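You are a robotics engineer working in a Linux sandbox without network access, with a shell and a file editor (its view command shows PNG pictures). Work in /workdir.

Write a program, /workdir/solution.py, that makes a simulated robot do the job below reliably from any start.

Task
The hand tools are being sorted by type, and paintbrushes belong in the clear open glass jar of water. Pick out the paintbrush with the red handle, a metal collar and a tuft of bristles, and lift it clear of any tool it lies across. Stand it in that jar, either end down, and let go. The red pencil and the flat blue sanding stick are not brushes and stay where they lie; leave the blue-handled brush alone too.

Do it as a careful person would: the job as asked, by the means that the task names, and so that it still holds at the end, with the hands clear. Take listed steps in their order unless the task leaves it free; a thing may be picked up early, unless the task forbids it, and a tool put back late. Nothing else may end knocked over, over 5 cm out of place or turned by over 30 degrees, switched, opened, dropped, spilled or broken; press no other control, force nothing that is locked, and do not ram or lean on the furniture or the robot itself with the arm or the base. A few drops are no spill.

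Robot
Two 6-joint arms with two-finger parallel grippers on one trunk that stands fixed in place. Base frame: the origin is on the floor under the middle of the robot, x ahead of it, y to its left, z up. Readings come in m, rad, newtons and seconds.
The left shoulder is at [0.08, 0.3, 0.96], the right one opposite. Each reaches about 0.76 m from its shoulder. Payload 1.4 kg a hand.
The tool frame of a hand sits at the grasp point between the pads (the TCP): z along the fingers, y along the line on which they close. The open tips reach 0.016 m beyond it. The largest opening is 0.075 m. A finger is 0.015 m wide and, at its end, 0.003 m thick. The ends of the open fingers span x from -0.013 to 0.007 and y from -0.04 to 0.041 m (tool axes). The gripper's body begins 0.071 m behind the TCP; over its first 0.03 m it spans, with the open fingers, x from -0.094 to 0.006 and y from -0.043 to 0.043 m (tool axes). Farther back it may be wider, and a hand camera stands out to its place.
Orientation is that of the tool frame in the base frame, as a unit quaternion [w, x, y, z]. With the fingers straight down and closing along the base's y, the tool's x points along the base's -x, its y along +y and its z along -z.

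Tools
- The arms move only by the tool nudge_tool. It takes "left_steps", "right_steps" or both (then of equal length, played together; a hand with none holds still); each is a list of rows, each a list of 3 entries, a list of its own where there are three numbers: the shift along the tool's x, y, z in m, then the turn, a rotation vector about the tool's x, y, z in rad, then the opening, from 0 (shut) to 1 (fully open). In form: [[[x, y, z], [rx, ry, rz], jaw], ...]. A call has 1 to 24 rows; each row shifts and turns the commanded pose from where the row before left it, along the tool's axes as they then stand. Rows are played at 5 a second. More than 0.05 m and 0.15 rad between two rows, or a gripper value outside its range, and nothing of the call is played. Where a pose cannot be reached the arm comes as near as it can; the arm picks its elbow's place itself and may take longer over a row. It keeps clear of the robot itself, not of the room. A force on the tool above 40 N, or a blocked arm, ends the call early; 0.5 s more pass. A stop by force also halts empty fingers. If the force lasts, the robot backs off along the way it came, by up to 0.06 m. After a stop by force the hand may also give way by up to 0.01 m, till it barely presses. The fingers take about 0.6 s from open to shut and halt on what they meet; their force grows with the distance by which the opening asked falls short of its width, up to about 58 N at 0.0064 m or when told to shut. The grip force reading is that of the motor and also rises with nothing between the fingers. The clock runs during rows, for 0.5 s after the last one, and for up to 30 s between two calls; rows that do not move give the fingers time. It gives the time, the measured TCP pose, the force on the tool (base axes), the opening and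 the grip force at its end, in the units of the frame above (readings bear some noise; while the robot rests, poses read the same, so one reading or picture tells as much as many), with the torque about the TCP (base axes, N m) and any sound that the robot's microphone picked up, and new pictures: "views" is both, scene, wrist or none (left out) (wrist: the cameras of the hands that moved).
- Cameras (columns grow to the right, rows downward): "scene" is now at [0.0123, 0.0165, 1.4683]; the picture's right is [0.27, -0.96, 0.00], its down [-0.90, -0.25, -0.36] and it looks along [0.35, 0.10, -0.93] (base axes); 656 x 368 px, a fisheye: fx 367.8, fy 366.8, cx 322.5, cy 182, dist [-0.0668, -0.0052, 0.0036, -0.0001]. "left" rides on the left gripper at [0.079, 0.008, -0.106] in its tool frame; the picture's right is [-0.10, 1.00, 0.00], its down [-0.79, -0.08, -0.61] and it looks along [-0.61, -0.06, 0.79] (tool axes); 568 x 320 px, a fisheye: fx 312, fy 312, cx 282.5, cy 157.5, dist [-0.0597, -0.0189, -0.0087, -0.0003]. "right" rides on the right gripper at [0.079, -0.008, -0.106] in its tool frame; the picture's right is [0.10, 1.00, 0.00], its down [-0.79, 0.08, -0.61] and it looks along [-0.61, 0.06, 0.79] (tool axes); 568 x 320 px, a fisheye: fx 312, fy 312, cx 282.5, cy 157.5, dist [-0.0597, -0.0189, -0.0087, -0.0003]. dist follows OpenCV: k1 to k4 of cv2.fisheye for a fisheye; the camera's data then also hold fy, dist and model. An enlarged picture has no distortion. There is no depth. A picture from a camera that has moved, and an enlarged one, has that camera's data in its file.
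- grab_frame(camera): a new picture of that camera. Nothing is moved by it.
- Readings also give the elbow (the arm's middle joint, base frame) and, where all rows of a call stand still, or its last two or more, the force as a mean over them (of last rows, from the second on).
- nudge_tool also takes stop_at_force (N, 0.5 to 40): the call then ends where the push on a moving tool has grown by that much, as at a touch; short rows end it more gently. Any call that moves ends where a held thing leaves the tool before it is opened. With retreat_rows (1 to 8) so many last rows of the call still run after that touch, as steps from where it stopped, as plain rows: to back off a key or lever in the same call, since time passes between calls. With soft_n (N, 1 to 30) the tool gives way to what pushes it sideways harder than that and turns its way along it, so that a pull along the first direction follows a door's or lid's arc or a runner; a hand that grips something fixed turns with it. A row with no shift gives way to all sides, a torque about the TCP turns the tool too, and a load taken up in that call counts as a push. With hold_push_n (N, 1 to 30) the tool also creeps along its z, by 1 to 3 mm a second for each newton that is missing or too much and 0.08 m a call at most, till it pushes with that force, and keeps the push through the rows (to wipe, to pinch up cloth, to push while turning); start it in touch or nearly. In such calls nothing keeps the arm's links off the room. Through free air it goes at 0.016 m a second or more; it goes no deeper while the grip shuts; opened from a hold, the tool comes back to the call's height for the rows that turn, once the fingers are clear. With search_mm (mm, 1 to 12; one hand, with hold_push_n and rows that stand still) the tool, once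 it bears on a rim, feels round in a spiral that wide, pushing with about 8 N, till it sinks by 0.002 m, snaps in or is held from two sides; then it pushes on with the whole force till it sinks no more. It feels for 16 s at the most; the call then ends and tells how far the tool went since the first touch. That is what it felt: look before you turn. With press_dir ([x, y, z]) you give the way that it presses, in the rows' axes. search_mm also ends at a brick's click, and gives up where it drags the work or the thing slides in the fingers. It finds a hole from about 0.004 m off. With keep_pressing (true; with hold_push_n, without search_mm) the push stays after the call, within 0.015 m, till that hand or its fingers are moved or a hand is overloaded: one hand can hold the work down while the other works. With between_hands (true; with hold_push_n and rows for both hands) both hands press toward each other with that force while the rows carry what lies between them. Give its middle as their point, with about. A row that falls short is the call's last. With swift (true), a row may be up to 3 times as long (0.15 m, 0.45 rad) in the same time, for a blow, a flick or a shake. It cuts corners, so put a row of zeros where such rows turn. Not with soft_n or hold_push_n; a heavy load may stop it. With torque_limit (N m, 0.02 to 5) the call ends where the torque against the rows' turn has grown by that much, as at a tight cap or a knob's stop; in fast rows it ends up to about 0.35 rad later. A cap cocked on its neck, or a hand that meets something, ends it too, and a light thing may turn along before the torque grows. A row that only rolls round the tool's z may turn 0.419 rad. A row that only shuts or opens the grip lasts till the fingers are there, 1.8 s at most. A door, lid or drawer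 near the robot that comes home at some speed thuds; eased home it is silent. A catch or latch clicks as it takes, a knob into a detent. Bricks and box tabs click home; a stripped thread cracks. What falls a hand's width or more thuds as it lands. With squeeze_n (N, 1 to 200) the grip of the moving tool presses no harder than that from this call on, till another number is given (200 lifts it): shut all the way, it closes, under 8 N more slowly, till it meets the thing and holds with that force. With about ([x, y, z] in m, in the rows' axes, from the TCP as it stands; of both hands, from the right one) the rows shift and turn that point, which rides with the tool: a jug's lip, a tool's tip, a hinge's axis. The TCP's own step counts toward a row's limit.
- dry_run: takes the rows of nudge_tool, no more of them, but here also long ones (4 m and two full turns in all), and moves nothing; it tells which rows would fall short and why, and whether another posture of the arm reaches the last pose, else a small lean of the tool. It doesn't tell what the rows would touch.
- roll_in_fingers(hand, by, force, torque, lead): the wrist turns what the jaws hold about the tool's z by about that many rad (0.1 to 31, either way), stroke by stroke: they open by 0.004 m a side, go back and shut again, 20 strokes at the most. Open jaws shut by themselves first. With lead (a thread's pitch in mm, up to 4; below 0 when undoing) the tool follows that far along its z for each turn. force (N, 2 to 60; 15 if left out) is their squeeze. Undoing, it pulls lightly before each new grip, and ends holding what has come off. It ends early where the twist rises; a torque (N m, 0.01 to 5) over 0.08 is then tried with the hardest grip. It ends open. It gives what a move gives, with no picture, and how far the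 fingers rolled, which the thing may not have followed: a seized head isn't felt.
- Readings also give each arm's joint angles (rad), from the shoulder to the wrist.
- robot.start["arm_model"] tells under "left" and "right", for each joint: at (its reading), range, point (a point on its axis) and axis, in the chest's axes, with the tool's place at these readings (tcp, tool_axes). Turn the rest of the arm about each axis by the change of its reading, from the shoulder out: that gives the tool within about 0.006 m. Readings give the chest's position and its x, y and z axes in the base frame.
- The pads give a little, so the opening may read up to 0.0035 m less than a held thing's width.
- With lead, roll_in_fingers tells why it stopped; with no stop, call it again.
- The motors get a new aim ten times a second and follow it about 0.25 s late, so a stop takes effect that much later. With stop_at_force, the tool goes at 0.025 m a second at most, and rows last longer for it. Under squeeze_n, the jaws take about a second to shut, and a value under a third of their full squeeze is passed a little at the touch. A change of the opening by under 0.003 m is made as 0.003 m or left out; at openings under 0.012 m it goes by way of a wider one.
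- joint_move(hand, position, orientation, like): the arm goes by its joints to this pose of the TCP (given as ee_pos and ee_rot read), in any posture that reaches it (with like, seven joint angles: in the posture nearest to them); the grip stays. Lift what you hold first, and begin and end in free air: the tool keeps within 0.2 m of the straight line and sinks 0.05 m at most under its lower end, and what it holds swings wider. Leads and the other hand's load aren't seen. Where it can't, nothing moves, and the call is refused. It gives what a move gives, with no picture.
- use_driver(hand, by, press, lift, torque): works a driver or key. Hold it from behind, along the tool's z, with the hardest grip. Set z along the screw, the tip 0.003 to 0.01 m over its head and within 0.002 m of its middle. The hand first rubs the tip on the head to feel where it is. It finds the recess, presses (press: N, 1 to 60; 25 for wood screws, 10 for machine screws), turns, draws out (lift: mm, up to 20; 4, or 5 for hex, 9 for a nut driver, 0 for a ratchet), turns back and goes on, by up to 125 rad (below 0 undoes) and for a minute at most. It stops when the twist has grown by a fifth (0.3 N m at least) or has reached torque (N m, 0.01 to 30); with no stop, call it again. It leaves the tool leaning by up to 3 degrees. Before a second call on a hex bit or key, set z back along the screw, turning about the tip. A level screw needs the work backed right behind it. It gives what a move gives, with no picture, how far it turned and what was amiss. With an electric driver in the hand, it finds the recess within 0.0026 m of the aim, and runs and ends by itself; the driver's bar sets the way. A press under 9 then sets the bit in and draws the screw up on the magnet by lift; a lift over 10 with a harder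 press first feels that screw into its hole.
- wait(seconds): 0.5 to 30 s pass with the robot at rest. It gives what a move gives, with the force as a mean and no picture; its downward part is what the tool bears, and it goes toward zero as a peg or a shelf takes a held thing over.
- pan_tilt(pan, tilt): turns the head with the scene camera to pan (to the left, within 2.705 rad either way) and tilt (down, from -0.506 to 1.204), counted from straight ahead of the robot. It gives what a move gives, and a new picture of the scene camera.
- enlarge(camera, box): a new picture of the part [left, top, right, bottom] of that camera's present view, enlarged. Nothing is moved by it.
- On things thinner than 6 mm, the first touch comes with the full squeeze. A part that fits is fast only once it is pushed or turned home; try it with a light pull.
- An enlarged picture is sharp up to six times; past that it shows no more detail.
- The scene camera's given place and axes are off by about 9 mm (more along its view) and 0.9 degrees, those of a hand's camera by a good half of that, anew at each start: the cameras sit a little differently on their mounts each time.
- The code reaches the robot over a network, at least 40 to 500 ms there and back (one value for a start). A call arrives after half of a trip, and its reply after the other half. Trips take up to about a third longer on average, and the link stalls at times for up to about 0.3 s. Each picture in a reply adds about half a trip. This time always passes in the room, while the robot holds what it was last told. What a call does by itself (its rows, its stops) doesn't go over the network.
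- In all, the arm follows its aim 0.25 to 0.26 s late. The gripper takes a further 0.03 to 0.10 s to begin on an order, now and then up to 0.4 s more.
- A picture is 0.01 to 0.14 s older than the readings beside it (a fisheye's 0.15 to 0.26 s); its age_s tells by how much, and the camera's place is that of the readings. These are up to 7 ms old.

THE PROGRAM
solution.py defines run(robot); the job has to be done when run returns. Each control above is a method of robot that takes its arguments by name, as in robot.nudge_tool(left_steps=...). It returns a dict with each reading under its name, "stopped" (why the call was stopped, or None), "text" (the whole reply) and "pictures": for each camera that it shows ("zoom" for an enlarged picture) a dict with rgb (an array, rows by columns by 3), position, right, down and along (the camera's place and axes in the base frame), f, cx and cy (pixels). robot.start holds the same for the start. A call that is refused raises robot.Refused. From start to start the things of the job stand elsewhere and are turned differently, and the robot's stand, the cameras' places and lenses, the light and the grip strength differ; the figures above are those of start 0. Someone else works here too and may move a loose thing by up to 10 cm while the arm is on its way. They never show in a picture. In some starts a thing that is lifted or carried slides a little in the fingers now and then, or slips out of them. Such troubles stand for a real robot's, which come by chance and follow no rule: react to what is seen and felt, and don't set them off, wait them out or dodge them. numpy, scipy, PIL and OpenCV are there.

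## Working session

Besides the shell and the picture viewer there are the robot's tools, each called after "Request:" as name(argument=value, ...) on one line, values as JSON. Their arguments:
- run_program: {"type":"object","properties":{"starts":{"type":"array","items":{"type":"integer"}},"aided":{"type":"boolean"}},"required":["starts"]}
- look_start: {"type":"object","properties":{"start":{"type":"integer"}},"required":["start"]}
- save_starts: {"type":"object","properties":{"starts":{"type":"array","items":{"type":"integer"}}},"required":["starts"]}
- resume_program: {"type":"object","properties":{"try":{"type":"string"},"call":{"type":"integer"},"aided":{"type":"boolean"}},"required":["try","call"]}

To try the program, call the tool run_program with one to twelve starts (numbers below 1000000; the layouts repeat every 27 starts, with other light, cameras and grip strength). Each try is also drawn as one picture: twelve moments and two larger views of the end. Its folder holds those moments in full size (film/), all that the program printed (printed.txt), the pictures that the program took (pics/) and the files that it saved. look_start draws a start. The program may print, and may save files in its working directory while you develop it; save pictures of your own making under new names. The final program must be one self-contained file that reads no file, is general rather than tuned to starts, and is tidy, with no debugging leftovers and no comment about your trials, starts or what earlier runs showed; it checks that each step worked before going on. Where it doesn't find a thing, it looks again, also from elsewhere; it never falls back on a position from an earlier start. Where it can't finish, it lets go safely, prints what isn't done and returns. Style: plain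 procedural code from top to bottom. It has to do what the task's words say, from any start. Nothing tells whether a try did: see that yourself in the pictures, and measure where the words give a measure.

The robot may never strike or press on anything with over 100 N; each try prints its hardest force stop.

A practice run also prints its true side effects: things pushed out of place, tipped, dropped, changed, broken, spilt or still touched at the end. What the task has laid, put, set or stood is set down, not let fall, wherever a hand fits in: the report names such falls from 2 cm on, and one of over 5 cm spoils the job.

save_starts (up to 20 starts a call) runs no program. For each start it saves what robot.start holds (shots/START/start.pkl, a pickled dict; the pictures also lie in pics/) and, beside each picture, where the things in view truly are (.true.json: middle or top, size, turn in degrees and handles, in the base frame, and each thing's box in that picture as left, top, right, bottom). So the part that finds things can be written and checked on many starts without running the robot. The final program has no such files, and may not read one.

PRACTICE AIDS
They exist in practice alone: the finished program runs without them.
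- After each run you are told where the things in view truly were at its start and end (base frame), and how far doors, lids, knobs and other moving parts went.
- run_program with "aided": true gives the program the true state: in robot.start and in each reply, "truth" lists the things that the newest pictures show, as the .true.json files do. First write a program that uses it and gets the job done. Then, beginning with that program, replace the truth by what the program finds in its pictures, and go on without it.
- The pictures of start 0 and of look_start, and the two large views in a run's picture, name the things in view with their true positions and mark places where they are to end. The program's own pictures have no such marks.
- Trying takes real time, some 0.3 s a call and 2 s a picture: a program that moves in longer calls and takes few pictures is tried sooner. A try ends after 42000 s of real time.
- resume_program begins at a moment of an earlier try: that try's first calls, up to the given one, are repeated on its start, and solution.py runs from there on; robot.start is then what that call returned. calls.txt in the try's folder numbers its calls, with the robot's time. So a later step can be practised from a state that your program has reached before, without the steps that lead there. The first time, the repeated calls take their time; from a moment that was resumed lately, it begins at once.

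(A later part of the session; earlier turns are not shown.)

```bash
cd /workdir; sed -n 400,839p dev/main.py
```

```text
    picture = bot.robot.enlarge(camera=camera, box=box)["pictures"]["zoom"]
    shift = bot.shift[camera] if camera == "scene" else hand_pose(bot.now, camera)[1].apply(bot.shift[camera])
    return dict(picture, position=picture["position"] + shift, box=box)


def bench_views(bot, first):
    """Overlapping pictures of the bench: the part in front, then its sides and back with the head turned."""
    for pan, tilt, middles in ((0, 0.85, [(0.57, 0.14 * first), (0.57, -0.14 * first)]),
                               (0.3 * first, 0.8, [(0.55, 0.38 * first), (0.8, 0.17 * first), (0.55, 0)]),
                               (-0.3 * first, 0.8, [(0.55, -0.38 * first), (0.8, -0.17 * first), (0.55, 0)])):
        if abs(bot.now["head pan, tilt"][0] - pan) + abs(bot.now["head pan, tilt"][1] - tilt) > 0.02 or bot.head is None:
            turn_head(bot, pan, tilt)
        for middle in middles:
            yield np.r_[middle, LYING], close_up(bot, "scene", np.r_[middle, LYING], 0.23)


def see_rim(picture, around, half):
    rim, clearness = find_rim(picture, around, half)
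    log("  rim", rim.round(4), round(float(clearness), 2))  # DEBUG
    return rim if clearness > 0.38 else None


def look_for_jar(bot):
    """The middle of the jar's rim, or None."""
    for middle, picture in bench_views(bot, -1):
        guess, clearness = find_rim(picture, middle, 0.22)
        rim = see_rim(close_up(bot, "scene", guess, 0.1), guess, 0.03) if clearness > 0.25 else None
        if rim is not None:
            return rim
    return None


def look_for_brush(bot):
    """The lying brush's handle (thin end, collar end) and the picture that shows it, or None."""
    doubtful = None
    for middle, overview in bench_views(bot, 1):
        bars = [bar for bar in find_red_bars(overview, middle, X, Y, 0.26)[::2] if np.linalg.norm(bar[1] - bar[0]) > 0.04]
        for rough in sorted(bars, key=lambda bar: -sum(brush_marks(overview, bar) + brush_marks(overview, bar[::-1]))):
            picture = close_up(bot, "scene", rough.mean(0), 0.14)
            for bar in find_red_bars(picture, rough.mean(0), X, Y, 0.14):
                tapers, tufted = brush_marks(picture, bar)
                axis, length = unit(bar[1] - bar[0]), np.linalg.norm(bar[1] - bar[0])
                log("  bar", bar.round(3).tolist(), round(length, 3), tapers, tufted, brush_marks.last)  # DEBUG
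                if tapers and tufted and abs(length - HANDLE) < 0.02:
                    return np.array([bar[1] - HANDLE * axis, bar[1]]), picture
                if doubtful is None and (tapers or tufted) and 0.07 < length < HANDLE + 0.012:
                    thin = bar[0] if tapers else bar[1] - HANDLE * axis
                    doubtful = np.array([thin, thin + HANDLE * axis]), picture
    return doubtful


def bar_miss(bar, point, axis):
    """How badly a bar fits the line through a point along an axis."""
    direction = unit(bar[1] - bar[0])
    return np.linalg.norm(np.cross(point - bar[0], direction)) + 0.08 * np.linalg.norm(direction - axis)


def track_lying_brush(bot, grip, handle):
    """The handle as the hand's camera sees it, if it still lies about where it did; or None."""
    hand, end = grip.hand, int(not grip.tuft_down)      # the end nearer to the fingers is the one in view
    position, rotation = hand_pose(bot.now, hand)
    picture = close_up(bot, hand, position + rotation.apply([0.012, 0, 0.03]), 0.1)
    if not bot.shift[hand].any():
        error = fingertip_error(picture, position, rotation, bot.now[hand + "_grip_width"])
        if error is not None:
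            bot.shift[hand] = -error
            picture["position"] = picture["position"] - rotation.apply(error)
    middle, axis = handle.mean(0), unit(handle[1] - handle[0])
    bars = [bar for bar in find_red_bars(picture, middle, X, Y, 0.14) if unit(bar[1] - bar[0]) @ axis > 0.97]
    for bar in sorted(bars, key=lambda bar: bar_miss(bar, middle, axis)):
        direction = unit(bar[1] - bar[0])
        log("  track", bar.round(4).tolist(), brush_marks(picture, bar), brush_marks.last, (bar[end] - handle[end]).round(4))  # DEBUG
        if brush_marks(picture, bar)[end] and np.linalg.norm(bar[end] - handle[end]) < 0.06:
            return bar[end] + np.outer(np.arange(2) - end, HANDLE * direction)
        if bar_miss(bar, middle, axis) < 0.03 and np.linalg.norm(bar[end] - handle[end]) < 0.045:
            return bar[0] + np.outer((handle - bar[0]) @ direction, direction)      # a finger hides the end
    return None


def sight_plane(picture, bar):
    """Axes of the plane that holds a bar and the camera that saw it."""
    axis = unit(bar[1] - bar[0])
    return axis, unit(np.cross(axis, np.cross(axis, bar[0] - picture["position"])))


def facing_plane(picture, point):
    sight = unit(point - picture["position"])
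    side = unit(np.cross(sight, UP))
    return side, np.cross(side, sight)


def measure_held_brush(bot, hand, hold, rim):
    """Update the hold from two cameras; gives the rim's place and the side view, or None."""
    position, rotation = hand_pose(bot.now, hand)
    down = rotation.apply(hold.down)
    red_end = position + rotation.apply(hold.tip) - hold.bare * down
    middle = red_end - 0.025 * down
    above = close_up(bot, "scene", (middle + rim) / 2, 0.13)
    rim = see_rim(above, rim, 0.04)
    if rim is None:
        return None
    beside = align_on_rim(close_up(bot, OTHER[hand], (middle + rim) / 2, 0.125), rim)
    if beside is None:
        return None

    plane = facing_plane(above, middle)
    seen_down = unit(down @ np.transpose(plane) @ plane)
    bars = [bar for bar in find_red_bars(above, middle, *plane, 0.09) if bar_miss(bar, middle, seen_down) < 0.07]
    if not bars:
        log("  no bar from above")  # DEBUG
        return None
    bar = min(bars, key=lambda bar: bar_miss(bar, middle, seen_down))
    bars = [bar for bar in find_red_bars(beside, bar.mean(0), *sight_plane(above, bar), 0.12)
            if bar_miss(bar, middle, down) < 0.07 and np.linalg.norm(bar[1] - red_end) < 0.07]
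    if not bars:
        log("  no bar from beside")  # DEBUG
        return None
    bar = min(bars, key=lambda bar: bar_miss(bar, middle, down))

    # The handle runs through the fingers; what it misses them by is the head camera's error.
    down = unit(bar[1] - bar[0])
    pinch = position + rotation.apply(hold.pinch)
    error = bar[1] + down * (pinch[2] - bar[1][2]) / down[2] - pinch
    log("  measured: end moved", (bar[1] - red_end).round(4), "turned", np.degrees(np.linalg.norm(down - rotation.apply(hold.down))).round(1), "error", error.round(4), "middle-rim", (bar[1] + (hold.bare - 0.087) * down - rim).round(4), down.round(3), [np.subtract(b["centre"], j["centre"]) - [0, 0, 0.034] for t in [bot.robot.grab_frame(camera=OTHER[hand]).get("truth")] if t for b in t for j in t if b["name"] == "red paintbrush" and j["name"] == "rinse jar"] if "truth" in bot.robot.start else "")  # DEBUG
    bot.shift["scene"] = bot.shift["scene"] - error
    hold.down = rotation.inv().apply(down)
    hold.tip = rotation.inv().apply(bar[1] + hold.bare * down - error - position)
    return rim - error, dict(beside, position=beside["position"] - error)


def held_in_jar(bot, hand, hold, rim, earlier):
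    """Whether the side view shows the jar unmoved since the earlier picture, and the handle in its mouth."""
    zoom = bot.robot.enlarge(camera=OTHER[hand], box=earlier["box"])["pictures"]["zoom"]
    picture = dict(earlier, rgb=zoom["rgb"])
    before, now = (sample(green_lines(view, rim), view, rim + RING[None]).mean() for view in (earlier, picture))
    plane = facing_plane(picture, rim)
    down = unit(hand_pose(bot.now, hand)[1].apply(hold.down) @ np.transpose(plane) @ plane)
    log("  held_in_jar", round(float(before), 2), round(float(now), 2), [round(bar_miss(bar, rim, down), 4) for bar in find_red_bars(picture, rim, *plane, 0.08)])  # DEBUG
    return now > 0.4 * before and any(bar_miss(bar, rim, down) < JAR_RADIUS
                                      for bar in find_red_bars(picture, rim, *plane, 0.08))


# ---------------------------------------------------------------- choosing poses

def grip_pose(bot, hand, point, along, pitch, rim):
    """The most upright reachable tool pose that pinches a lying handle at a point, and its roll; or None.

    The tool's x runs along the handle, with the fingers pitched forward along it.
    """
    rolls = np.radians(np.arange(-40, 41, 4))
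    upright = Rotation.from_matrix(np.c_[along, np.cross(along, UP), -UP]) * Rotation.from_rotvec(pitch * Y)
    rotations = Rotation.from_rotvec(np.outer(rolls, along)) * upright
    positions = point - rotations.apply([0, 0, PINCH])
    stages = [positions, positions - rotations.apply([0, 0, 0.08]), raised(hand, positions)]
    room = inverse(bot, hand, np.concatenate(stages), Rotation.concatenate([rotations] * 3))[1].reshape(3, -1)
    spheres = hand_spheres(positions, rotations)
    fine = (room.min(0) > 0.12) & (bench_gap(spheres[:, 2:]) > 0.015)
    for stage in stages:
        fine &= jar_gap(hand_spheres(stage, rotations), rim) > 0.012
    if not fine.any():
        return None
    best = np.argmin(np.where(fine, np.abs(rolls) - np.minimum(room.min(0), 0.7), np.inf))
    return positions[best], rotations[best], abs(rolls[best])


def stand_pose(bot, hand, hold, rim):
    """How best to stand the held brush in the jar (direction of lean, tool rotation, arm, score), or None."""
    headings, spins = np.radians(list(product(range(0, 360, 20), range(0, 360, 12)))).T
    leans = np.c_[np.cos(headings), np.sin(headings), np.zeros(len(headings))]
    hanging = Rotation.align_vectors([-UP], [hold.down])[0]
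    rotations = Rotation.from_rotvec(LEAN * np.cross(UP, leans)) * Rotation.from_rotvec(np.outer(spins, UP)) * hanging
    positions = np.r_[rim[:2], FOOT_HEIGHT] - FOOT_OFFSET * leans - rotations.apply(hold.tip)
    spheres = hand_spheres(positions, rotations)
    gap = np.minimum(bench_gap(spheres) - 0.01, jar_gap(spheres, rim))
    keep = (gap > 0.014) & (rotations.apply(UP)[:, 0] > -0.2)
    if not keep.any():
        return None
    leans, rotations, positions, gap = leans[keep], rotations[keep], positions[keep], gap[keep]
    angles, room = inverse(bot, hand, rim + HOVER * UP - rotations.apply(hold.tip), rotations)
    room = np.minimum(room, inverse(bot, hand, positions, rotations)[1])
    spheres, eye, downs = arm_spheres(bot, hand, angles), bot.head["position"], rotations.apply(hold.down)
    shown = [rim + HOVER * UP - length * downs for length in (hold.bare, hold.bare + 0.035)] + [rim]
    view = np.min([sight_gap(spheres, eye, target) for target in shown], 0)
    broadside = np.linalg.norm(np.cross(downs, unit(rim - eye)), axis=1)
    score = np.minimum(room, 0.6) + 25 * np.minimum(view, 0.02) + np.minimum(broadside, 0.8) + 10 * np.minimum(gap, 0.03)
    best = np.argmax(np.where(room > 0.25, score, -np.inf))
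    log("  stand", hand, leans[best].round(2), rotations[best].apply(UP).round(2), "room %.2f view %.3f broadside %.2f gap %.3f" % (room[best], view[best], broadside[best], gap[best]))  # DEBUG
    return (leans[best], rotations[best], spheres[best], score[best]) if room[best] > 0.25 else None


def watch_pose(bot, watcher, rim, down, busy):
    """A pose from which a free hand sees the jar's mouth across the head camera's view, or None."""
    mount = camera_at(bot, watcher, np.zeros(3), Rotation.identity())
    headings, heights = np.radians(list(product(range(0, 360, 10), (20, 28, 36)))).T
    sights = np.c_[np.cos(headings) * np.cos(heights), np.sin(headings) * np.cos(heights), -np.sin(heights)]
    rights = unit(np.cross(UP, sights))
    cameras = Rotation.from_matrix(np.stack([rights, np.cross(sights, rights), sights], 2)) * Rotation.from_rotvec(-0.2 * X)
    rotations = cameras * Rotation.from_matrix(np.array([mount["right"], mount["down"], mount["along"]]))
    eyes = rim - 0.3 * sights
    positions = eyes - rotations.apply(mount["position"])
    angles, room = inverse(bot, watcher, positions, rotations)
    spheres, target = arm_spheres(bot, watcher, angles), rim + HOVER * UP - 0.06 * down
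    apart = (np.linalg.norm(spheres[:, :, None, :3] - busy[:, :3], axis=-1) - spheres[:, :, None, 3] - busy[:, 3]).min((1, 2))
    view = np.min([sight_gap(busy, eyes, rim), sight_gap(busy, eyes, target),
                   sight_gap(spheres, bot.head["position"], rim), sight_gap(spheres, bot.head["position"], target)], 0)
    crossing = np.abs(unit(target - eyes) @ unit(np.cross(down, target - bot.head["position"])))
    fine = (room > 0.15) & (apart > 0.04)
    best = np.argmax(np.where(fine, np.minimum(crossing, 0.8) + 15 * np.minimum(view, 0.03) + np.minimum(room, 0.4) + 3 * np.minimum(apart, 0.1), -np.inf))
    log("  watch", watcher, np.degrees([headings[best], heights[best]]), "room %.2f view %.3f crossing %.2f apart %.3f" % (room[best], view[best], crossing[best], apart[best]))  # DEBUG
    return (positions[best], rotations[best]) if fine[best] else None


def grip_place(handle, grip):
    """The point to pinch, the way of the tool's x, and the brush's end that is to go down."""
    axis = unit(handle[1] - handle[0])
    down, tip = (axis, handle[1] + HEAD * axis) if grip.tuft_down else (-axis, handle[0])
    return tip - grip.length * down, grip.flip * down, tip


def hold_of(handle, grip, position, rotation):
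    """How the brush sits in the tool frame once the fingers have shut on it in that pose."""
    point, along, _ = grip_place(handle, grip)
    pinch = np.array([rotation.inv().apply(point - position)[0], 0, PINCH])
    down = unit(rotation.inv().apply(grip.flip * along) * [1, 0, 1])
    return SimpleNamespace(pinch=pinch, down=down, tip=pinch + grip.length * down, bare=HEAD * grip.tuft_down)


def choose_grip(bot, handle, picture, rim):
    """The hand and grip for the lying brush, best one from which it can be stood in the jar; or None."""
    axis, grips = unit(handle[1] - handle[0]), []
    for tuft_down, lengths in ((True, (0.13, 0.122, 0.138, 0.114, 0.146)), (False, (0.12, 0.112, 0.104))):
        places = [handle[1] + (HEAD - length) * axis if tuft_down else handle[0] + length * axis for length in lengths]
        taken = [clutter(picture, place, axis) + 0.01 * rank for rank, place in enumerate(places)]
        for hand, flip, pitch in product(OTHER, (1, -1), np.radians([20, 5, -10, -25])):
            grip = SimpleNamespace(hand=hand, tuft_down=tuft_down, flip=flip, pitch=pitch, length=lengths[np.argmin(taken)])
            grip.pose = grip_pose(bot, hand, *grip_place(handle, grip)[:2], pitch, rim)
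            if grip.pose is not None:
                grip.cost = grip.pose[2] - 0.4 * flip * pitch + 2 * min(taken) + 0.1 * (not tuft_down) + 0.1 * (flip < 0)
                grip.cost += 0.15 * bot.failed.count((hand, tuft_down, flip, pitch))
                grips.append(grip)
    best, lowest = None, np.inf
    for grip in sorted(grips, key=lambda grip: grip.cost):
        if grip.cost < lowest:
            stand = stand_pose(bot, grip.hand, hold_of(handle, grip, *grip.pose[:2]), rim)
            cost = grip.cost + (2 if stand is None else max(0, 2 - stand[3]))
            if cost < lowest:
                best, lowest = grip, cost
    return best


# ---------------------------------------------------------------- the steps of the job

def centre_over_brush(bot, grip, handle, rim):
    """Guide the open fingers to just above the handle; gives the handle as the hand sees it, or None."""
    for look, (height, within) in enumerate([(0.08, 0.02), (0.05, 0.02)] + [(0.035, 0.006)] * 4):
        point, rotation = grip_place(handle, grip)[0], grip.pose[1]
        if not move(bot, grip.hand, point - rotation.apply([0, 0, PINCH + height]), rotation, 0.02, within):
            return None
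        handle = track_lying_brush(bot, grip, handle)
        if handle is None or look > 1 and np.linalg.norm(grip_place(handle, grip)[0] - point) < 0.006:
            return handle
        if look == 0:       # later on the hand keeps its orientation, as turning it takes up play in the wrist
            grip.pose = grip_pose(bot, grip.hand, *grip_place(handle, grip)[:2], grip.pitch, rim) or grip.pose
    return None


def pick_up(bot, grip, handle, rim):
    """Pinch the handle and lift it clear; gives how it is held, or None."""
    hand, (position, rotation, _) = grip.hand, grip.pose
    bot.jaw[hand] = WIDE
    if not (lift(bot, hand) and travel(bot, hand, raised(hand, position), rotation)):
        return None
    handle = centre_over_brush(bot, grip, handle, rim)
    if handle is None:
        print("The brush isn't where it was seen, or can't be reached there.")
        return None
    bot.jaw[hand], rotation = STRADDLE, grip.pose[1]
    above = grip_place(handle, grip)[0] - rotation.apply([0, 0, PINCH + 0.028])
    if not (move(bot, hand, above, rotation, 0.01, 0.005) and touch_bench(bot, hand)):
        return None

    # With the fingertips on the bench, the handle lies just below the TCP, whatever height that reads.
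    position, rotation = hand_pose(bot.now, hand)
    handle[:, 2] = position[2] - 0.011
    handle = track_lying_brush(bot, grip, handle)
    log("  between", None if handle is None else rotation.inv().apply(grip_place(handle, grip)[0] - position).round(4))  # DEBUG
    if handle is None or abs(rotation.inv().apply(grip_place(handle, grip)[0] - position)[1]) > 0.013:
        print("The handle isn't between the fingers.")
        return None

    # A leaning hand rises off the bench as it shuts, so it is lowered again half way.
    set_jaws(bot, hand, NARROW)
    set_jaws(bot, hand, NARROW, 6, hold_push_n=3)
    set_jaws(bot, hand, SHUT)
    hold = hold_of(handle, grip, *hand_pose(bot.now, hand))
    log("  shut", bot.now[hand + "_grip_width"], hand_pose(bot.now, hand)[0], hold.pinch.round(4))  # DEBUG
    if holds_brush(bot, hand) and lift(bot, hand) and holds_brush(bot, hand):
        return hold
    print("The fingers didn't lift the brush.")
    return hold if holds_brush(bot, hand) else None


def aim_at_jar(bot, hand, hold):
    """Hang the brush over the jar's mouth; gives the rim, the side view and the direction of lean, or None."""
    rim = look_for_jar(bot)
    stand = None if rim is None else stand_pose(bot, hand, hold, rim)
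    if stand is None:
        return None
    lean, rotation, spheres, _ = stand
    down = rotation.apply(hold.down)
    watch = watch_pose(bot, OTHER[hand], rim, down, spheres)
    if watch is None or not (lift(bot, OTHER[hand]) and travel(bot, OTHER[hand], *watch)):
        return None
    if not (holds_brush(bot, hand) and travel(bot, hand, rim + HOVER * UP - rotation.apply(hold.tip), rotation, hold.tip)):
        return None
    for look in range(6):
        seen = measure_held_brush(bot, hand, hold, rim) if holds_brush(bot, hand) else None
        if seen is None:
            return None
        rim = seen[0]
        position, rotation = hand_pose(bot.now, hand)
        turn = Rotation.align_vectors([down], [rotation.apply(hold.down)])[0]
        goal = rim + AIM * UP
        if look and np.linalg.norm(position + rotation.apply(hold.tip) - goal) < 0.008 and turn.magnitude() < 0.07:
            return *seen, lean
        if not move(bot, hand, goal - (turn * rotation).apply(hold.tip), turn * rotation, 0.015, 0.005):
            return None
    return None


def lower_into_jar(bot, hand, hold, rim, beside, lean):
    """Bring the brush's low end down to the jar's bottom; if that fails, draw it out again."""
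    top, rotation = hand_pose(bot.now, hand)
    foot = np.r_[rim[:2], FOOT_HEIGHT] - FOOT_OFFSET * lean
    for tip, within in ((rim - 0.008 * lean - 0.02 * UP, 0.006), (foot + 0.008 * UP, 0.006), (foot, 0.004)):
        if not (move(bot, hand, tip - rotation.apply(hold.tip), rotation, 0.008, within)
                and holds_brush(bot, hand) and held_in_jar(bot, hand, hold, rim, beside)):
            if holds_brush(bot, hand):
                move(bot, hand, top + 0.02 * UP, rotation, 0.01)
            return False
    log("  lowered", [(t["name"], t["centre"], t["foot_top_z"]) for t in (bot.robot.grab_frame(camera=OTHER[hand]).get("truth") or []) if t["name"] in ("red paintbrush", "rinse jar")])  # DEBUG
    return True


def let_go(bot, hand):
    """Open the fingers gently and draw them back along themselves."""
    for opening in (NARROW, 0.7):
        set_jaws(bot, hand, opening)
    position, rotation = hand_pose(bot.now, hand)
    back = position - rotation.apply([0, 0, 0.07]) + 0.01 * UP
    follow(bot, hand, [(back, rotation), (back + 0.04 * UP, rotation)], 0.015)


def lay_down(bot, hand, hold, rim):
    """Lay the held brush across the front of the bench, where either hand can take it."""
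    park(bot, OTHER[hand])
    picture, spots = close_up(bot, "scene", np.array([0.55, 0, LYING]), 0.3), []
    level = hold.down * np.sign(hold.down[0])
    for x, y in product((0.5, 0.54, 0.58), (-0.1, -0.05, 0, 0.05, 0.1)):
        point, along = np.array([x, y, LYING]), -SIDE[hand] * Y
        brush = [point + length * along * np.sign(hold.down[0]) for length in (-0.04, 0, 0.04, 0.08, 0.12)]
        pose = grip_pose(bot, hand, point, along, np.arctan2(level[2], level[0]), rim)
        if pose is not None and jar_gap(np.c_[brush, np.zeros(5)], rim) > 0.04:
            spots.append((pose[2] + abs(y) + 2 * sum(clutter(picture, place, Y) for place in brush), *pose[:2]))
    if spots:
        _, position, rotation = min(spots, key=lambda spot: spot[0])
        if (travel(bot, hand, raised(hand, position), rotation, hold.tip)
                and move(bot, hand, position - rotation.apply([0, 0, 0.035]), rotation, 0.015)):
            touch_bench(bot, hand)
    let_go(bot, hand)


def put_in_jar(bot, hand, hold, rim):
    """Stand the held brush in the jar and let go; where that can't be done, lay it down again."""
    for _ in range(3):
        aim = aim_at_jar(bot, hand, hold)
        if aim is not None and lower_into_jar(bot, hand, hold, *aim) or not holds_brush(bot, hand):
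            let_go(bot, hand)
            return
        print("The brush couldn't be guided into the jar; looking again.")
        park(bot, OTHER[hand])
        aside = Rotation.from_matrix(np.c_[-SIDE[hand] * Y, -SIDE[hand] * X, -UP])
        travel(bot, hand, np.array([0.5, 0.32 * SIDE[hand], RIM + 0.07]), aside, hold.tip)
        if not holds_brush(bot, hand):
            return
    lay_down(bot, hand, hold, rim)


def stands_in_jar(bot, rim):
    """Whether the head's camera and a hand's together show a red handle that rises out of the jar's mouth."""
    above = close_up(bot, "scene", rim + 0.02 * UP, 0.13)
    bars = [bar for bar in find_red_bars(above, rim, *facing_plane(above, rim), 0.11)[::2]
            if np.linalg.norm(np.linspace(*bar) - rim, axis=1).min() < JAR_RADIUS]
    for seen, watcher in product(bars, ("right", "left")):
        busy = arm_spheres(bot, OTHER[watcher], joint_angles(bot, OTHER[watcher])[None])[0]
        watch = watch_pose(bot, watcher, rim, unit(seen[1] - seen[0]), busy)
        if watch is None:
            continue
        travel(bot, watcher, *watch)
        beside = align_on_rim(close_up(bot, watcher, rim + 0.02 * UP, 0.125), rim)
        park(bot, watcher)
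        for low, high in [] if beside is None else find_red_bars(beside, seen.mean(0), *sight_plane(above, seen), 0.14):
            rising = unit(high - low)
            if rising[2] > np.cos(np.radians(50)) and high[2] > RIM + 0.03 and low[2] < RIM + 0.015:
                mouth = low + rising * (RIM - low[2]) / rising[2]
                log("  stands", (mouth - rim).round(4), rising.round(2), low.round(3), high.round(3))  # DEBUG
                if np.linalg.norm(mouth - rim) < JAR_RADIUS:
                    return True
    return False


def run(robot):
    bot = SimpleNamespace(robot=robot, now=robot.start, head=None, jaw=dict.fromkeys(OTHER, OPEN), failed=[],
                          shift={camera: np.zeros(3) for camera in ("scene", *OTHER)})
    trouble, misses = "the brush could not be stood in the jar", 0
    for attempt in range(ATTEMPTS + 1):
        rim = look_for_jar(bot)
        if attempt and rim is not None and stands_in_jar(bot, rim):
            print("The red brush stands in the jar.")
            return
        if attempt == ATTEMPTS:
            break
        found = None if rim is None else look_for_brush(bot)
        grip = None if found is None else choose_grip(bot, *found, rim)
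        log("grip", grip and {k: v for k, v in vars(grip).items() if k != "pose"}, grip and grip.pose[2])  # DEBUG
        if grip is None:
            misses += 1
            if misses == 3:
                trouble = "the jar wasn't found" if rim is None else "the brush wasn't found within reach"
                break
        else:
            hold = pick_up(bot, grip, found[0], rim)
            if hold is not None:
                put_in_jar(bot, grip.hand, hold, rim)
            else:
                bot.failed.append((grip.hand, grip.tuft_down, grip.flip, grip.pitch))
                set_jaws(bot, grip.hand, STRADDLE)
        for hand in OTHER:
            park(bot, hand)
    print(f"Not done: {trouble}.")
```

```bash
cd /workdir; cat dev/harness.py; cat dev/t3.py; cat dev/data.py; cat dev/pics.py; cat dev/moves.py; ls runs | tail -30
```

```text
# practice harness: fakes troubles to exercise the recovery paths
import zlib
_run, _travel, _lift, _lower, _jar, _brush, _measure, _aim = run, travel, lift, lower_into_jar, look_for_jar, look_for_brush, measure_held_brush, aim_at_jar
H = SimpleNamespace(mode=None, done=False, n=0)

def _drop(bot, hand):
    H.done = True
    set_jaws(bot, hand, 0.35); set_jaws(bot, hand, SHUT, 6)
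    log("FAKE drop", bot.now[hand + "_grip_width"])

def run(robot):
    seed = zlib.crc32(robot.start["pictures"]["scene"]["rgb"][::40, ::40].tobytes())
    jar = [t for t in robot.start["truth"] if t["name"] == "rinse jar"]
    H.rng = np.random.default_rng(seed); H.mode = MODES[seed % len(MODES)]; H.done = False; H.n = 0
    print("MODE", H.mode); log("MODE", H.mode)
    _run(robot)

def travel(bot, hand, position, rotation, tip=None):
    if tip is not None and not H.done and H.mode in ("lift", "carry"):
        if H.mode == "carry":
            p, R = hand_pose(bot.now, hand); f = H.rng.uniform(0.25, 0.8)
            _travel(bot, hand, p + f * (position - p), R * Rotation.from_rotvec(f * (R.inv() * rotation).as_rotvec()), tip)
        _drop(bot, hand)
    return _travel(bot, hand, position, rotation, tip)

def measure_held_brush(bot, hand, hold, rim):
    r = _measure(bot, hand, hold, rim)
    if H.mode == "hover" and not H.done: _drop(bot, hand)
    return r

def lower_into_jar(bot, hand, *a):
    if H.mode == "lower" and not H.done: _drop(bot, hand)
    return _lower(bot, hand, *a)

def aim_at_jar(bot, hand, hold):
    if H.mode == "lay" and H.n < 3:
        H.n += 1; return None
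    return _aim(bot, hand, hold)

def _off():
    a = H.rng.uniform(0, 6.28); return H.rng.uniform(0.04, 0.1) * np.array([np.cos(a), np.sin(a), 0])

def look_for_jar(bot):
    r = _jar(bot)
    if H.mode == "jar" and not H.done and SHUT in bot.jaw.values():
        H.done = True; r = r + _off(); log("FAKE jar", r)
    return r

def look_for_brush(bot):
    r = _brush(bot)
    if H.mode == "brush" and not H.done:
        H.done = True; r = r[0] + _off(), r[1]; log("FAKE brush", r[0])
    return r
import sys; sys.path.insert(0,'/workdir')
from solution import *; import solution as S
from data import *; import pickle,time,json
np.set_printoptions(precision=3,suppress=True,linewidth=200)
D=load(); st=pickle.load(open('../shots/0/start.pkl','rb'))
for k,d in D.items():
    bot=SimpleNamespace(robot=SimpleNamespace(start=st),now=st,head=d['scene']['pic'])
    P=d['brush']['pic']; c=np.array(T(d['scene'],'red paintbrush')['centre']); rim=np.r_[T(d['scene'],'rinse jar')['centre'][:2],RIM]
    print(k,rim[:2],[(brush_marks(P,b),brush_marks.last) for b in find_red_bars(P,c*[1,1,0]+LYING*UP,X,Y,0.2)].__repr__().replace('np.float64','').replace('False','F').replace('True','T'))
    h=[b for b in find_red_bars(P,c*[1,1,0]+LYING*UP,X,Y,0.2) if all(brush_marks(P,b))][0]
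    t=time.time(); g=choose_grip(bot,h,P,rim); t1=time.time()-t
    print('  grip',g.hand,g.tuft_down,g.flip,np.degrees([g.pitch,g.pose[2]]),g.length,g.pose[1].apply(UP),'%.1fs'%t1)
    hold=hold_of(h,g,*g.pose[:2])
    import io,contextlib
    with contextlib.redirect_stdout(io.StringIO()): s=stand_pose(bot,g.hand,hold,rim)
    watch_pose(bot,OTHER[g.hand],rim,s[1].apply(hold.down),s[2])
    e=d['pre']; fingertip_error(e['pic'],*hand_pose(e['read'],'left'),e['read']['left_grip_width'])
import pickle,glob,re
def load():
    out={}
    for f in sorted(glob.glob('/workdir/runs/*/data.pkl')):
        out[int(re.search(r'start(\d+)',f).group(1))]=pickle.load(open(f,'rb'))
    return out
def T(e,name):
    return [t for t in e['truth'] if t['name']==name][0]
import json,cv2,numpy as np,glob,sys
sys.path.insert(0,'/workdir')
def pic(f):
    f=f[:-4] if f.endswith('.png') else f
    j=json.load(open(f+'.json')); p={k:(np.array(v) if isinstance(v,list) else v) for k,v in j.items()}
    p['rgb']=cv2.imread(f+'.png')[...,::-1].copy(); return p
import sys,pickle; sys.path.insert(0,'/workdir')
from solution import *
np.set_printoptions(precision=1,suppress=True,linewidth=200,sign=' ',floatmode='fixed')
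def calls(d):
    f=open(d+'/moves.pkl','rb'); out=[]
    while True:
        try: out.append(pickle.load(f))
        except EOFError: return out
if __name__=='__main__':
  st=pickle.load(open('/workdir/shots/0/start.pkl','rb')); bot=SimpleNamespace(robot=SimpleNamespace(start=st))
  for d in sys.argv[1:]:
    prev=None
    for hand,rows,opt,r in calls(d):
        if hand!='left': continue
        p,R=hand_pose(r,hand); q=np.array(r['left_joint angles'])[JOINTS]
        if prev is not None:
            cp,cR=prev[:2]
            for s,t,j in rows: cp=cp+cR.apply(s); cR=cR*Rotation.from_rotvec(t)
            qq=inverse(bot,hand,np.array([prev[0],cp]),Rotation.concatenate([prev[1],cR]))[0]
            print('%5.1f'%r['t'],len(rows),list(opt),'cmd',(cp-prev[0])*1000,'got',(p-prev[0])*1000,'dq cmd',np.degrees(qq[1]-qq[0]),'got',np.degrees(q-prev[2]))
        prev=p,R,q
008_start42
008_start43
008_start44
008_start45
008_start46
008_start47
008_start48
008_start49
008_start50
008_start51
008_start52
008_start53
009_start48
009_start49
009_start54
009_start55
009_start56
009_start57
009_start58
009_start59
010_start41
010_start57
011_start60
011_start61
011_start62
011_start63
011_start64
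011_start65
011_start66
011_start67
```

```bash
cd /workdir; cp dev/main.py dev/main_v2.py; grep -h "^grip" runs/008*/log.txt runs/009*/log.txt runs/011*/log.txt | cut -c1-200; grep -h "stand " runs/009*/log.txt | head -30
```

```text
grip {'hand': 'left', 'tuft_down': True, 'flip': 1, 'pitch': (0.3490658503988659), 'length': 0.13, 'cost': (0.13962634015954636)} 0.2792526803190927
grip {'hand': 'left', 'tuft_down': True, 'flip': 1, 'pitch': (0.3490658503988659), 'length': 0.13, 'cost': (0.0698131700797732)} 0.20943951023931956
grip {'hand': 'left', 'tuft_down': True, 'flip': 1, 'pitch': (0.3490658503988659), 'length': 0.13, 'cost': (-0.06981317007977318)} 0.06981317007977318
grip {'hand': 'left', 'tuft_down': True, 'flip': 1, 'pitch': (0.3490658503988659), 'length': 0.13, 'cost': (0.13962634015954636)} 0.2792526803190927
grip {'hand': 'left', 'tuft_down': True, 'flip': 1, 'pitch': (0.3490658503988659), 'length': 0.13, 'cost': (0.0)} 0.13962634015954636
grip {'hand': 'left', 'tuft_down': True, 'flip': 1, 'pitch': (0.3490658503988659), 'length': 0.13, 'cost': (0.13962634015954636)} 0.2792526803190927
grip {'hand': 'left', 'tuft_down': True, 'flip': 1, 'pitch': (0.3490658503988659), 'length': 0.13, 'cost': (0.0698131700797732)} 0.20943951023931956
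grip {'hand': 'left', 'tuft_down': True, 'flip': 1, 'pitch': (0.3490658503988659), 'length': 0.13, 'cost': (0.0698131700797732)} 0.20943951023931956
grip {'hand': 'left', 'tuft_down': True, 'flip': 1, 'pitch': (0.3490658503988659), 'length': 0.13, 'cost': (0.0)} 0.13962634015954636
grip {'hand': 'left', 'tuft_down': True, 'flip': 1, 'pitch': (0.3490658503988659), 'length': 0.13, 'cost': (0.0)} 0.13962634015954636
grip {'hand': 'left', 'tuft_down': True, 'flip': 1, 'pitch': (0.3490658503988659), 'length': 0.13, 'cost': (0.0)} 0.13962634015954636
grip {'hand': 'left', 'tuft_down': True, 'flip': 1, 'pitch': (0.3490658503988659), 'length': 0.13, 'cost': (0.0)} 0.13962634015954636
grip {'hand': 'left', 'tuft_down': True, 'flip': 1, 'pitch': (0.3490658503988659), 'length': 0.13, 'cost': (0.0)} 0.13962634015954636
grip {'hand': 'left', 'tuft_down': True, 'flip': 1, 'pitch': (0.3490658503988659), 'length': 0.13, 'cost': (0.0)} 0.13962634015954636
grip {'hand': 'left', 'tuft_down': True, 'flip': 1, 'pitch': (0.3490658503988659), 'length': 0.13, 'cost': (0.0)} 0.13962634015954636
grip {'hand': 'left', 'tuft_down': True, 'flip': 1, 'pitch': (0.3490658503988659), 'length': 0.13, 'cost': (0.0)} 0.13962634015954636
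grip {'hand': 'left', 'tuft_down': True, 'flip': 1, 'pitch': (0.3490658503988659), 'length': 0.13, 'cost': (0.0698131700797732)} 0.20943951023931956
grip {'hand': 'left', 'tuft_down': True, 'flip': 1, 'pitch': (0.3490658503988659), 'length': 0.13, 'cost': (0.13962634015954636)} 0.2792526803190927
grip {'hand': 'left', 'tuft_down': True, 'flip': 1, 'pitch': (0.3490658503988659), 'length': 0.13, 'cost': (0.0)} 0.13962634015954636
grip {'hand': 'left', 'tuft_down': True, 'flip': 1, 'pitch': (0.3490658503988659), 'length': 0.13, 'cost': (0.0)} 0.13962634015954636
grip {'hand': 'left', 'tuft_down': True, 'flip': 1, 'pitch': (0.3490658503988659), 'length': 0.13, 'cost': (0.0698131700797732)} 0.20943951023931956
grip {'hand': 'left', 'tuft_down': True, 'flip': 1, 'pitch': (0.3490658503988659), 'length': 0.13, 'cost': (0.0)} 0.13962634015954636
grip {'hand': 'left', 'tuft_down': True, 'flip': 1, 'pitch': (0.3490658503988659), 'length': 0.13, 'cost': (0.0698131700797732)} 0.20943951023931956
grip {'hand': 'left', 'tuft_down': True, 'flip': 1, 'pitch': (0.3490658503988659), 'length': 0.13, 'cost': (-0.06981317007977318)} 0.06981317007977318
grip {'hand': 'left', 'tuft_down': True, 'flip': 1, 'pitch': (0.3490658503988659), 'length': 0.13, 'cost': (0.0698131700797732)} 0.20943951023931956
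grip {'hand': 'left', 'tuft_down': True, 'flip': 1, 'pitch': (0.3490658503988659), 'length': 0.13, 'cost': (0.0)} 0.13962634015954636
grip {'hand': 'left', 'tuft_down': True, 'flip': -1, 'pitch': (-0.4363323129985824), 'length': 0.13, 'cost': (0.1349065850398866)} 0.20943951023931956
grip {'hand': 'left', 'tuft_down': True, 'flip': 1, 'pitch': (0.3490658503988659), 'length': 0.13, 'cost': (0.0698131700797732)} 0.20943951023931956
grip {'hand': 'left', 'tuft_down': True, 'flip': 1, 'pitch': (0.3490658503988659), 'length': 0.13, 'cost': (0.0698131700797732)} 0.20943951023931956
grip {'hand': 'left', 'tuft_down': True, 'flip': 1, 'pitch': (0.3490658503988659), 'length': 0.13, 'cost': (0.0)} 0.13962634015954636
grip {'hand': 'left', 'tuft_down': False, 'flip': 1, 'pitch': (0.3490658503988659), 'length': 0.12, 'cost': (0.37925268031909276)} 0.4188790204786391
grip {'hand': 'left', 'tuft_down': False, 'flip': 1, 'pitch': (0.08726646259971647), 'length': 0.12, 'cost': (0.4141592653589793)} 0.3490658503988659
grip {'hand': 'right', 'tuft_down': False, 'flip': -1, 'pitch': (-0.4363323129985824), 'length': 0.12, 'cost': (0.025467074800567036)} 0.0
grip {'hand': 'left', 'tuft_down': True, 'flip': 1, 'pitch': (0.3490658503988659), 'length': 0.13, 'cost': (0.13962634015954636)} 0.2792526803190927
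grip None None
grip None None
grip None None
grip {'hand': 'left', 'tuft_down': True, 'flip': 1, 'pitch': (0.3490658503988659), 'length': 0.13, 'cost': (0.0698131700797732)} 0.20943951023931956
grip {'hand': 'right', 'tuft_down': True, 'flip': 1, 'pitch': (-0.17453292519943295), 'length': 0.13, 'cost': (0.5585053606381855)} 0.4886921905584123
grip {'hand': 'right', 'tuft_down': True, 'flip': 1, 'pitch': (0.08726646259971647), 'length': 0.13, 'cost': (0.6632251157578452)} 0.6981317007977318
grip {'hand': 'right', 'tuft_down': True, 'flip': 1, 'pitch': (-0.17453292519943295), 'length': 0.13, 'cost': (0.7085053606381855)} 0.4886921905584123
grip {'hand': 'left', 'tuft_down': True, 'flip': 1, 'pitch': (0.3490658503988659), 'length': 0.13, 'cost': (0.0)} 0.13962634015954636
grip {'hand': 'left', 'tuft_down': True, 'flip': 1, 'pitch': (0.3490658503988659), 'length': 0.13, 'cost': (0.0)} 0.13962634015954636
grip {'hand': 'left', 'tuft_down': False, 'flip': 1, 'pitch': (0.3490658503988659), 'length': 0.12, 'cost': (0.30943951023931954)} 0.3490658503988659
grip {'hand': 'left', 'tuft_down': False, 'flip': 1, 'pitch': (0.08726646259971647), 'length': 0.12, 'cost': (0.1349065850398866)} 0.06981317007977318
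grip {'hand': 'left', 'tuft_down': True, 'flip': 1, 'pitch': (0.3490658503988659), 'length': 0.13, 'cost': (0.13962634015954636)} 0.2792526803190927
grip {'hand': 'left', 'tuft_down': False, 'flip': 1, 'pitch': (0.08726646259971647), 'length': 0.12, 'cost': (0.5537856055185257)} 0.4886921905584123
grip {'hand': 'right', 'tuft_down': False, 'flip': -1, 'pitch': (-0.4363323129985824), 'length': 0.12, 'cost': (0.1650934149601134)} 0.13962634015954636
grip {'hand': 'left', 'tuft_down': True, 'flip': 1, 'pitch': (0.3490658503988659), 'length': 0.13, 'cost': (0.0698131700797732)} 0.20943951023931956
grip {'hand': 'left', 'tuft_down': True, 'flip': 1, 'pitch': (0.3490658503988659), 'length': 0.13, 'cost': (0.13962634015954636)} 0.2792526803190927
grip {'hand': 'left', 'tuft_down': True, 'flip': 1, 'pitch': (0.3490658503988659), 'length': 0.13, 'cost': (-0.06981317007977318)} 0.06981317007977318
grip {'hand': 'left', 'tuft_down': True, 'flip': 1, 'pitch': (0.3490658503988659), 'length': 0.13, 'cost': (0.0698131700797732)} 0.20943951023931956
grip {'hand': 'left', 'tuft_down': False, 'flip': 1, 'pitch': (0.3490658503988659), 'length': 0.112, 'cost': (0.5388790204786391)} 0.5585053606381855
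grip None None
grip None None
grip None None
  stand left [0.77 0.64 0.  ] [ 0.2  -0.97 -0.14] room 0.66 view 0.035 broadside 0.84 gap 0.035
  stand left [0.77 0.64 0.  ] [ 0.2  -0.97 -0.15] room 0.66 view 0.030 broadside 0.84 gap 0.031
  stand left [0.17 0.98 0.  ] [ 0.74 -0.66 -0.12] room 0.88 view 0.018 broadside 0.73 gap 0.031
  stand left [0.17 0.98 0.  ] [ 0.74 -0.66 -0.13] room 0.89 view 0.017 broadside 0.73 gap 0.027
  stand left [0.77 0.64 0.  ] [ 0.36 -0.9  -0.23] room 0.69 view 0.036 broadside 0.87 gap 0.040
  stand left [0.94 0.34 0.  ] [ 0.44 -0.76 -0.47] room 0.61 view 0.031 broadside 0.90 gap 0.036
  stand left [1. 0. 0.] [ 0.26 -0.81 -0.52] room 0.73 view 0.036 broadside 0.88 gap 0.041
  stand left [1. 0. 0.] [ 0.25 -0.81 -0.53] room 0.77 view 0.030 broadside 0.88 gap 0.036
  stand left [0.17 0.98 0.  ] [ 0.74 -0.66 -0.12] room 0.76 view 0.031 broadside 0.80 gap 0.031
  stand left [0.17 0.98 0.  ] [ 0.74 -0.66 -0.12] room 0.80 view 0.024 broadside 0.80 gap 0.025
  stand left [0.94 0.34 0.  ] [ 0.31 -0.87 -0.38] room 0.82 view 0.036 broadside 0.87 gap 0.041
  stand left [-0.94 -0.34  0.  ] [-0.04 -0.78 -0.63] room 0.26 view 0.005 broadside 0.32 gap 0.034
  stand left [-0.94 -0.34  0.  ] [-0.04 -0.77 -0.63] room 0.27 view 0.002 broadside 0.32 gap 0.029
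  stand left [1. 0. 0.] [ 0.4  -0.7  -0.59] room 0.67 view 0.036 broadside 0.89 gap 0.042
  stand left [0.94 0.34 0.  ] [ 0.29 -0.87 -0.4 ] room 0.76 view 0.039 broadside 0.87 gap 0.044
  stand left [0.5  0.87 0.  ] [ 0.57 -0.81 -0.17] room 0.73 view 0.032 broadside 0.81 gap 0.040
  stand left [0.5  0.87 0.  ] [ 0.57 -0.81 -0.17] room 0.73 view 0.032 broadside 0.81 gap 0.040
```

```bash
cd /workdir; cat runs/009_start55/log.txt | cut -c1-220
```

```text
  rim [ 0.466 -0.066  0.87 ] 0.9
  bar [[0.465, 0.043, 0.807], [0.441, 0.176, 0.807]] 0.135 False False ((13.0), (13.0), -0.0)
  bar [[0.441, 0.176, 0.807], [0.465, 0.043, 0.807]] 0.135 False False ((13.0), (13.0), -0.01)
  bar [[0.567, 0.05, 0.807], [0.564, 0.18, 0.807]] 0.13 False False ((12.25), (14.0), -0.02)
  bar [[0.564, 0.18, 0.807], [0.567, 0.05, 0.807]] 0.13 True True ((6.0), (11.0), 0.37)
  stand left [1. 0. 0.] [ 0.26 -0.81 -0.52] room 0.73 view 0.036 broadside 0.88 gap 0.041
grip {'hand': 'left', 'tuft_down': True, 'flip': 1, 'pitch': (0.3490658503988659), 'length': 0.13, 'cost': (-0.06981317007977318)} 0.06981317007977318
  move left 13.0 [0.5592 0.1623 0.8892] [ 0.0003 -0.0047 -0.0003] 0.0054
  tips [[0.0008, -0.0272], [0.0013, 0.0202]] 0.0448
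  track [[0.5677, 0.1834, 0.807], [0.5675, 0.0588, 0.807]] (True, False) ((5.0), (11.0), 0.0) [0.0033 0.0024 0.    ]
  move left 14.7 [0.5662 0.1614 0.8652] [0.0027 0.0022 0.0038] 0.007
  track [[0.5684, 0.1816, 0.807], [0.568, 0.0626, 0.807]] (True, False) ((6.0), (11.0), 0.0) [ 0.0008 -0.0018  0.    ]
  move left 16.4 [0.5636 0.1547 0.8456] [-0.0016  0.0024 -0.0017] 0.0045
  track [[0.5696, 0.1805, 0.807], [0.5691, 0.0622, 0.807]] (True, False) ((6.0), (11.0), 0.0) [ 0.0011 -0.0011  0.    ]
  move left 18.3 [0.5663 0.1469 0.8413] [-0.0005 -0.0019  0.0006] 0.0028
  touch [0.5717 0.1357 0.8152] [ 0.0054 -0.0112 -0.0261] [-0.2, 1.9, 4.1]
  touch [0.5719 0.1356 0.8151] [ 0.0002 -0.0001 -0.0001] [-4.3, 2.7, 4.8]
  track [[0.5724, 0.1808, 0.8041], [0.5716, 0.0555, 0.8041]] (True, False) ((5.0), (12.0), 0.0) [0.0028 0.0003 0.    ]
  between [-0.005   0.0006  0.0098]
  shut 0.0046 [0.576  0.1326 0.8128] [-0.007  0.     0.008]
  rim [ 0.466 -0.066  0.87 ] 0.91
  stand left [1. 0. 0.] [ 0.25 -0.81 -0.53] room 0.77 view 0.030 broadside 0.88 gap 0.036
  watch right [60. 20.] room 0.94 view 0.052 crossing 0.87 apart 0.150
  rim [ 0.466 -0.066  0.87 ] 0.88
  align 0.62 [-0.43 -1.7   0.49 -0.53 -0.24]
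  measured: end moved [-0.0054 -0.0082  0.0116] turned 1.5 error [-0.0137 -0.0077  0.    ] middle-rim [ 0.029  -0.0017  0.1422] [-0.453  0.019 -0.891] 
  move left 45.6 [ 0.5259 -0.0555  1.0114] [-0.0002 -0.0057  0.0189] 0.0244
  move left 46.8 [ 0.5269 -0.0502  0.9938] [ 0.0008 -0.0004  0.0013] 0.0024
  rim [ 0.4797 -0.0583  0.87  ] 0.87
  align 0.61 [-1.21 -2.2  -0.41 -0.17 -0.14]
  measured: end moved [-0.0024 -0.0018  0.0019] turned 1.5 error [-0.0053 -0.002   0.    ] middle-rim [ 0.037  -0.0025  0.1012] [-0.427 -0.003 -0.904] 
  move left 49.9 [ 0.5192 -0.0468  0.9437] [ 0.0002  0.0007 -0.0075] 0.0093
  move left 51.0 [ 0.5185 -0.0483  0.9436] [-0.0005 -0.0008 -0.0076] 0.0091
  move left 52.0 [ 0.5188 -0.0477  0.9514] [-0.0002 -0.0002  0.0002] 0.0006
  held_in_jar 0.62 0.53 [(0.1622), (0.003), (0.1582), (0.1473)]
  move left 54.3 [ 0.5106 -0.0445  0.9195] [0.0006 0.003  0.0043] 0.0053
  held_in_jar 0.62 0.52 [(0.1647), (0.0053), (0.1583), (0.1472)]
  move left 55.9 [ 0.5129 -0.048   0.9202] [ 0.0029 -0.0005  0.013 ] 0.0162
  move left 57.1 [ 0.5086 -0.0467  0.9059] [-0.0014  0.0008 -0.0013] 0.0027
  held_in_jar 0.62 0.52 [(0.1691), (0.0091), (0.158), (0.1472), (0.1714), (0.0143)]
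  lowered []
  rim [ 0.485 -0.057  0.87 ] 0.81
  watch right [50. 20.] room 0.90 view 0.096 crossing 0.88 apart 0.484
  align 0.53 [-1.37 -2.87  0.56 -0.19 -0.19]
  stands [ 0.0258 -0.0026  0.    ] [ 0.58 -0.08  0.81] [ 0.499 -0.058  0.854] [ 0.565 -0.067  0.945]
```

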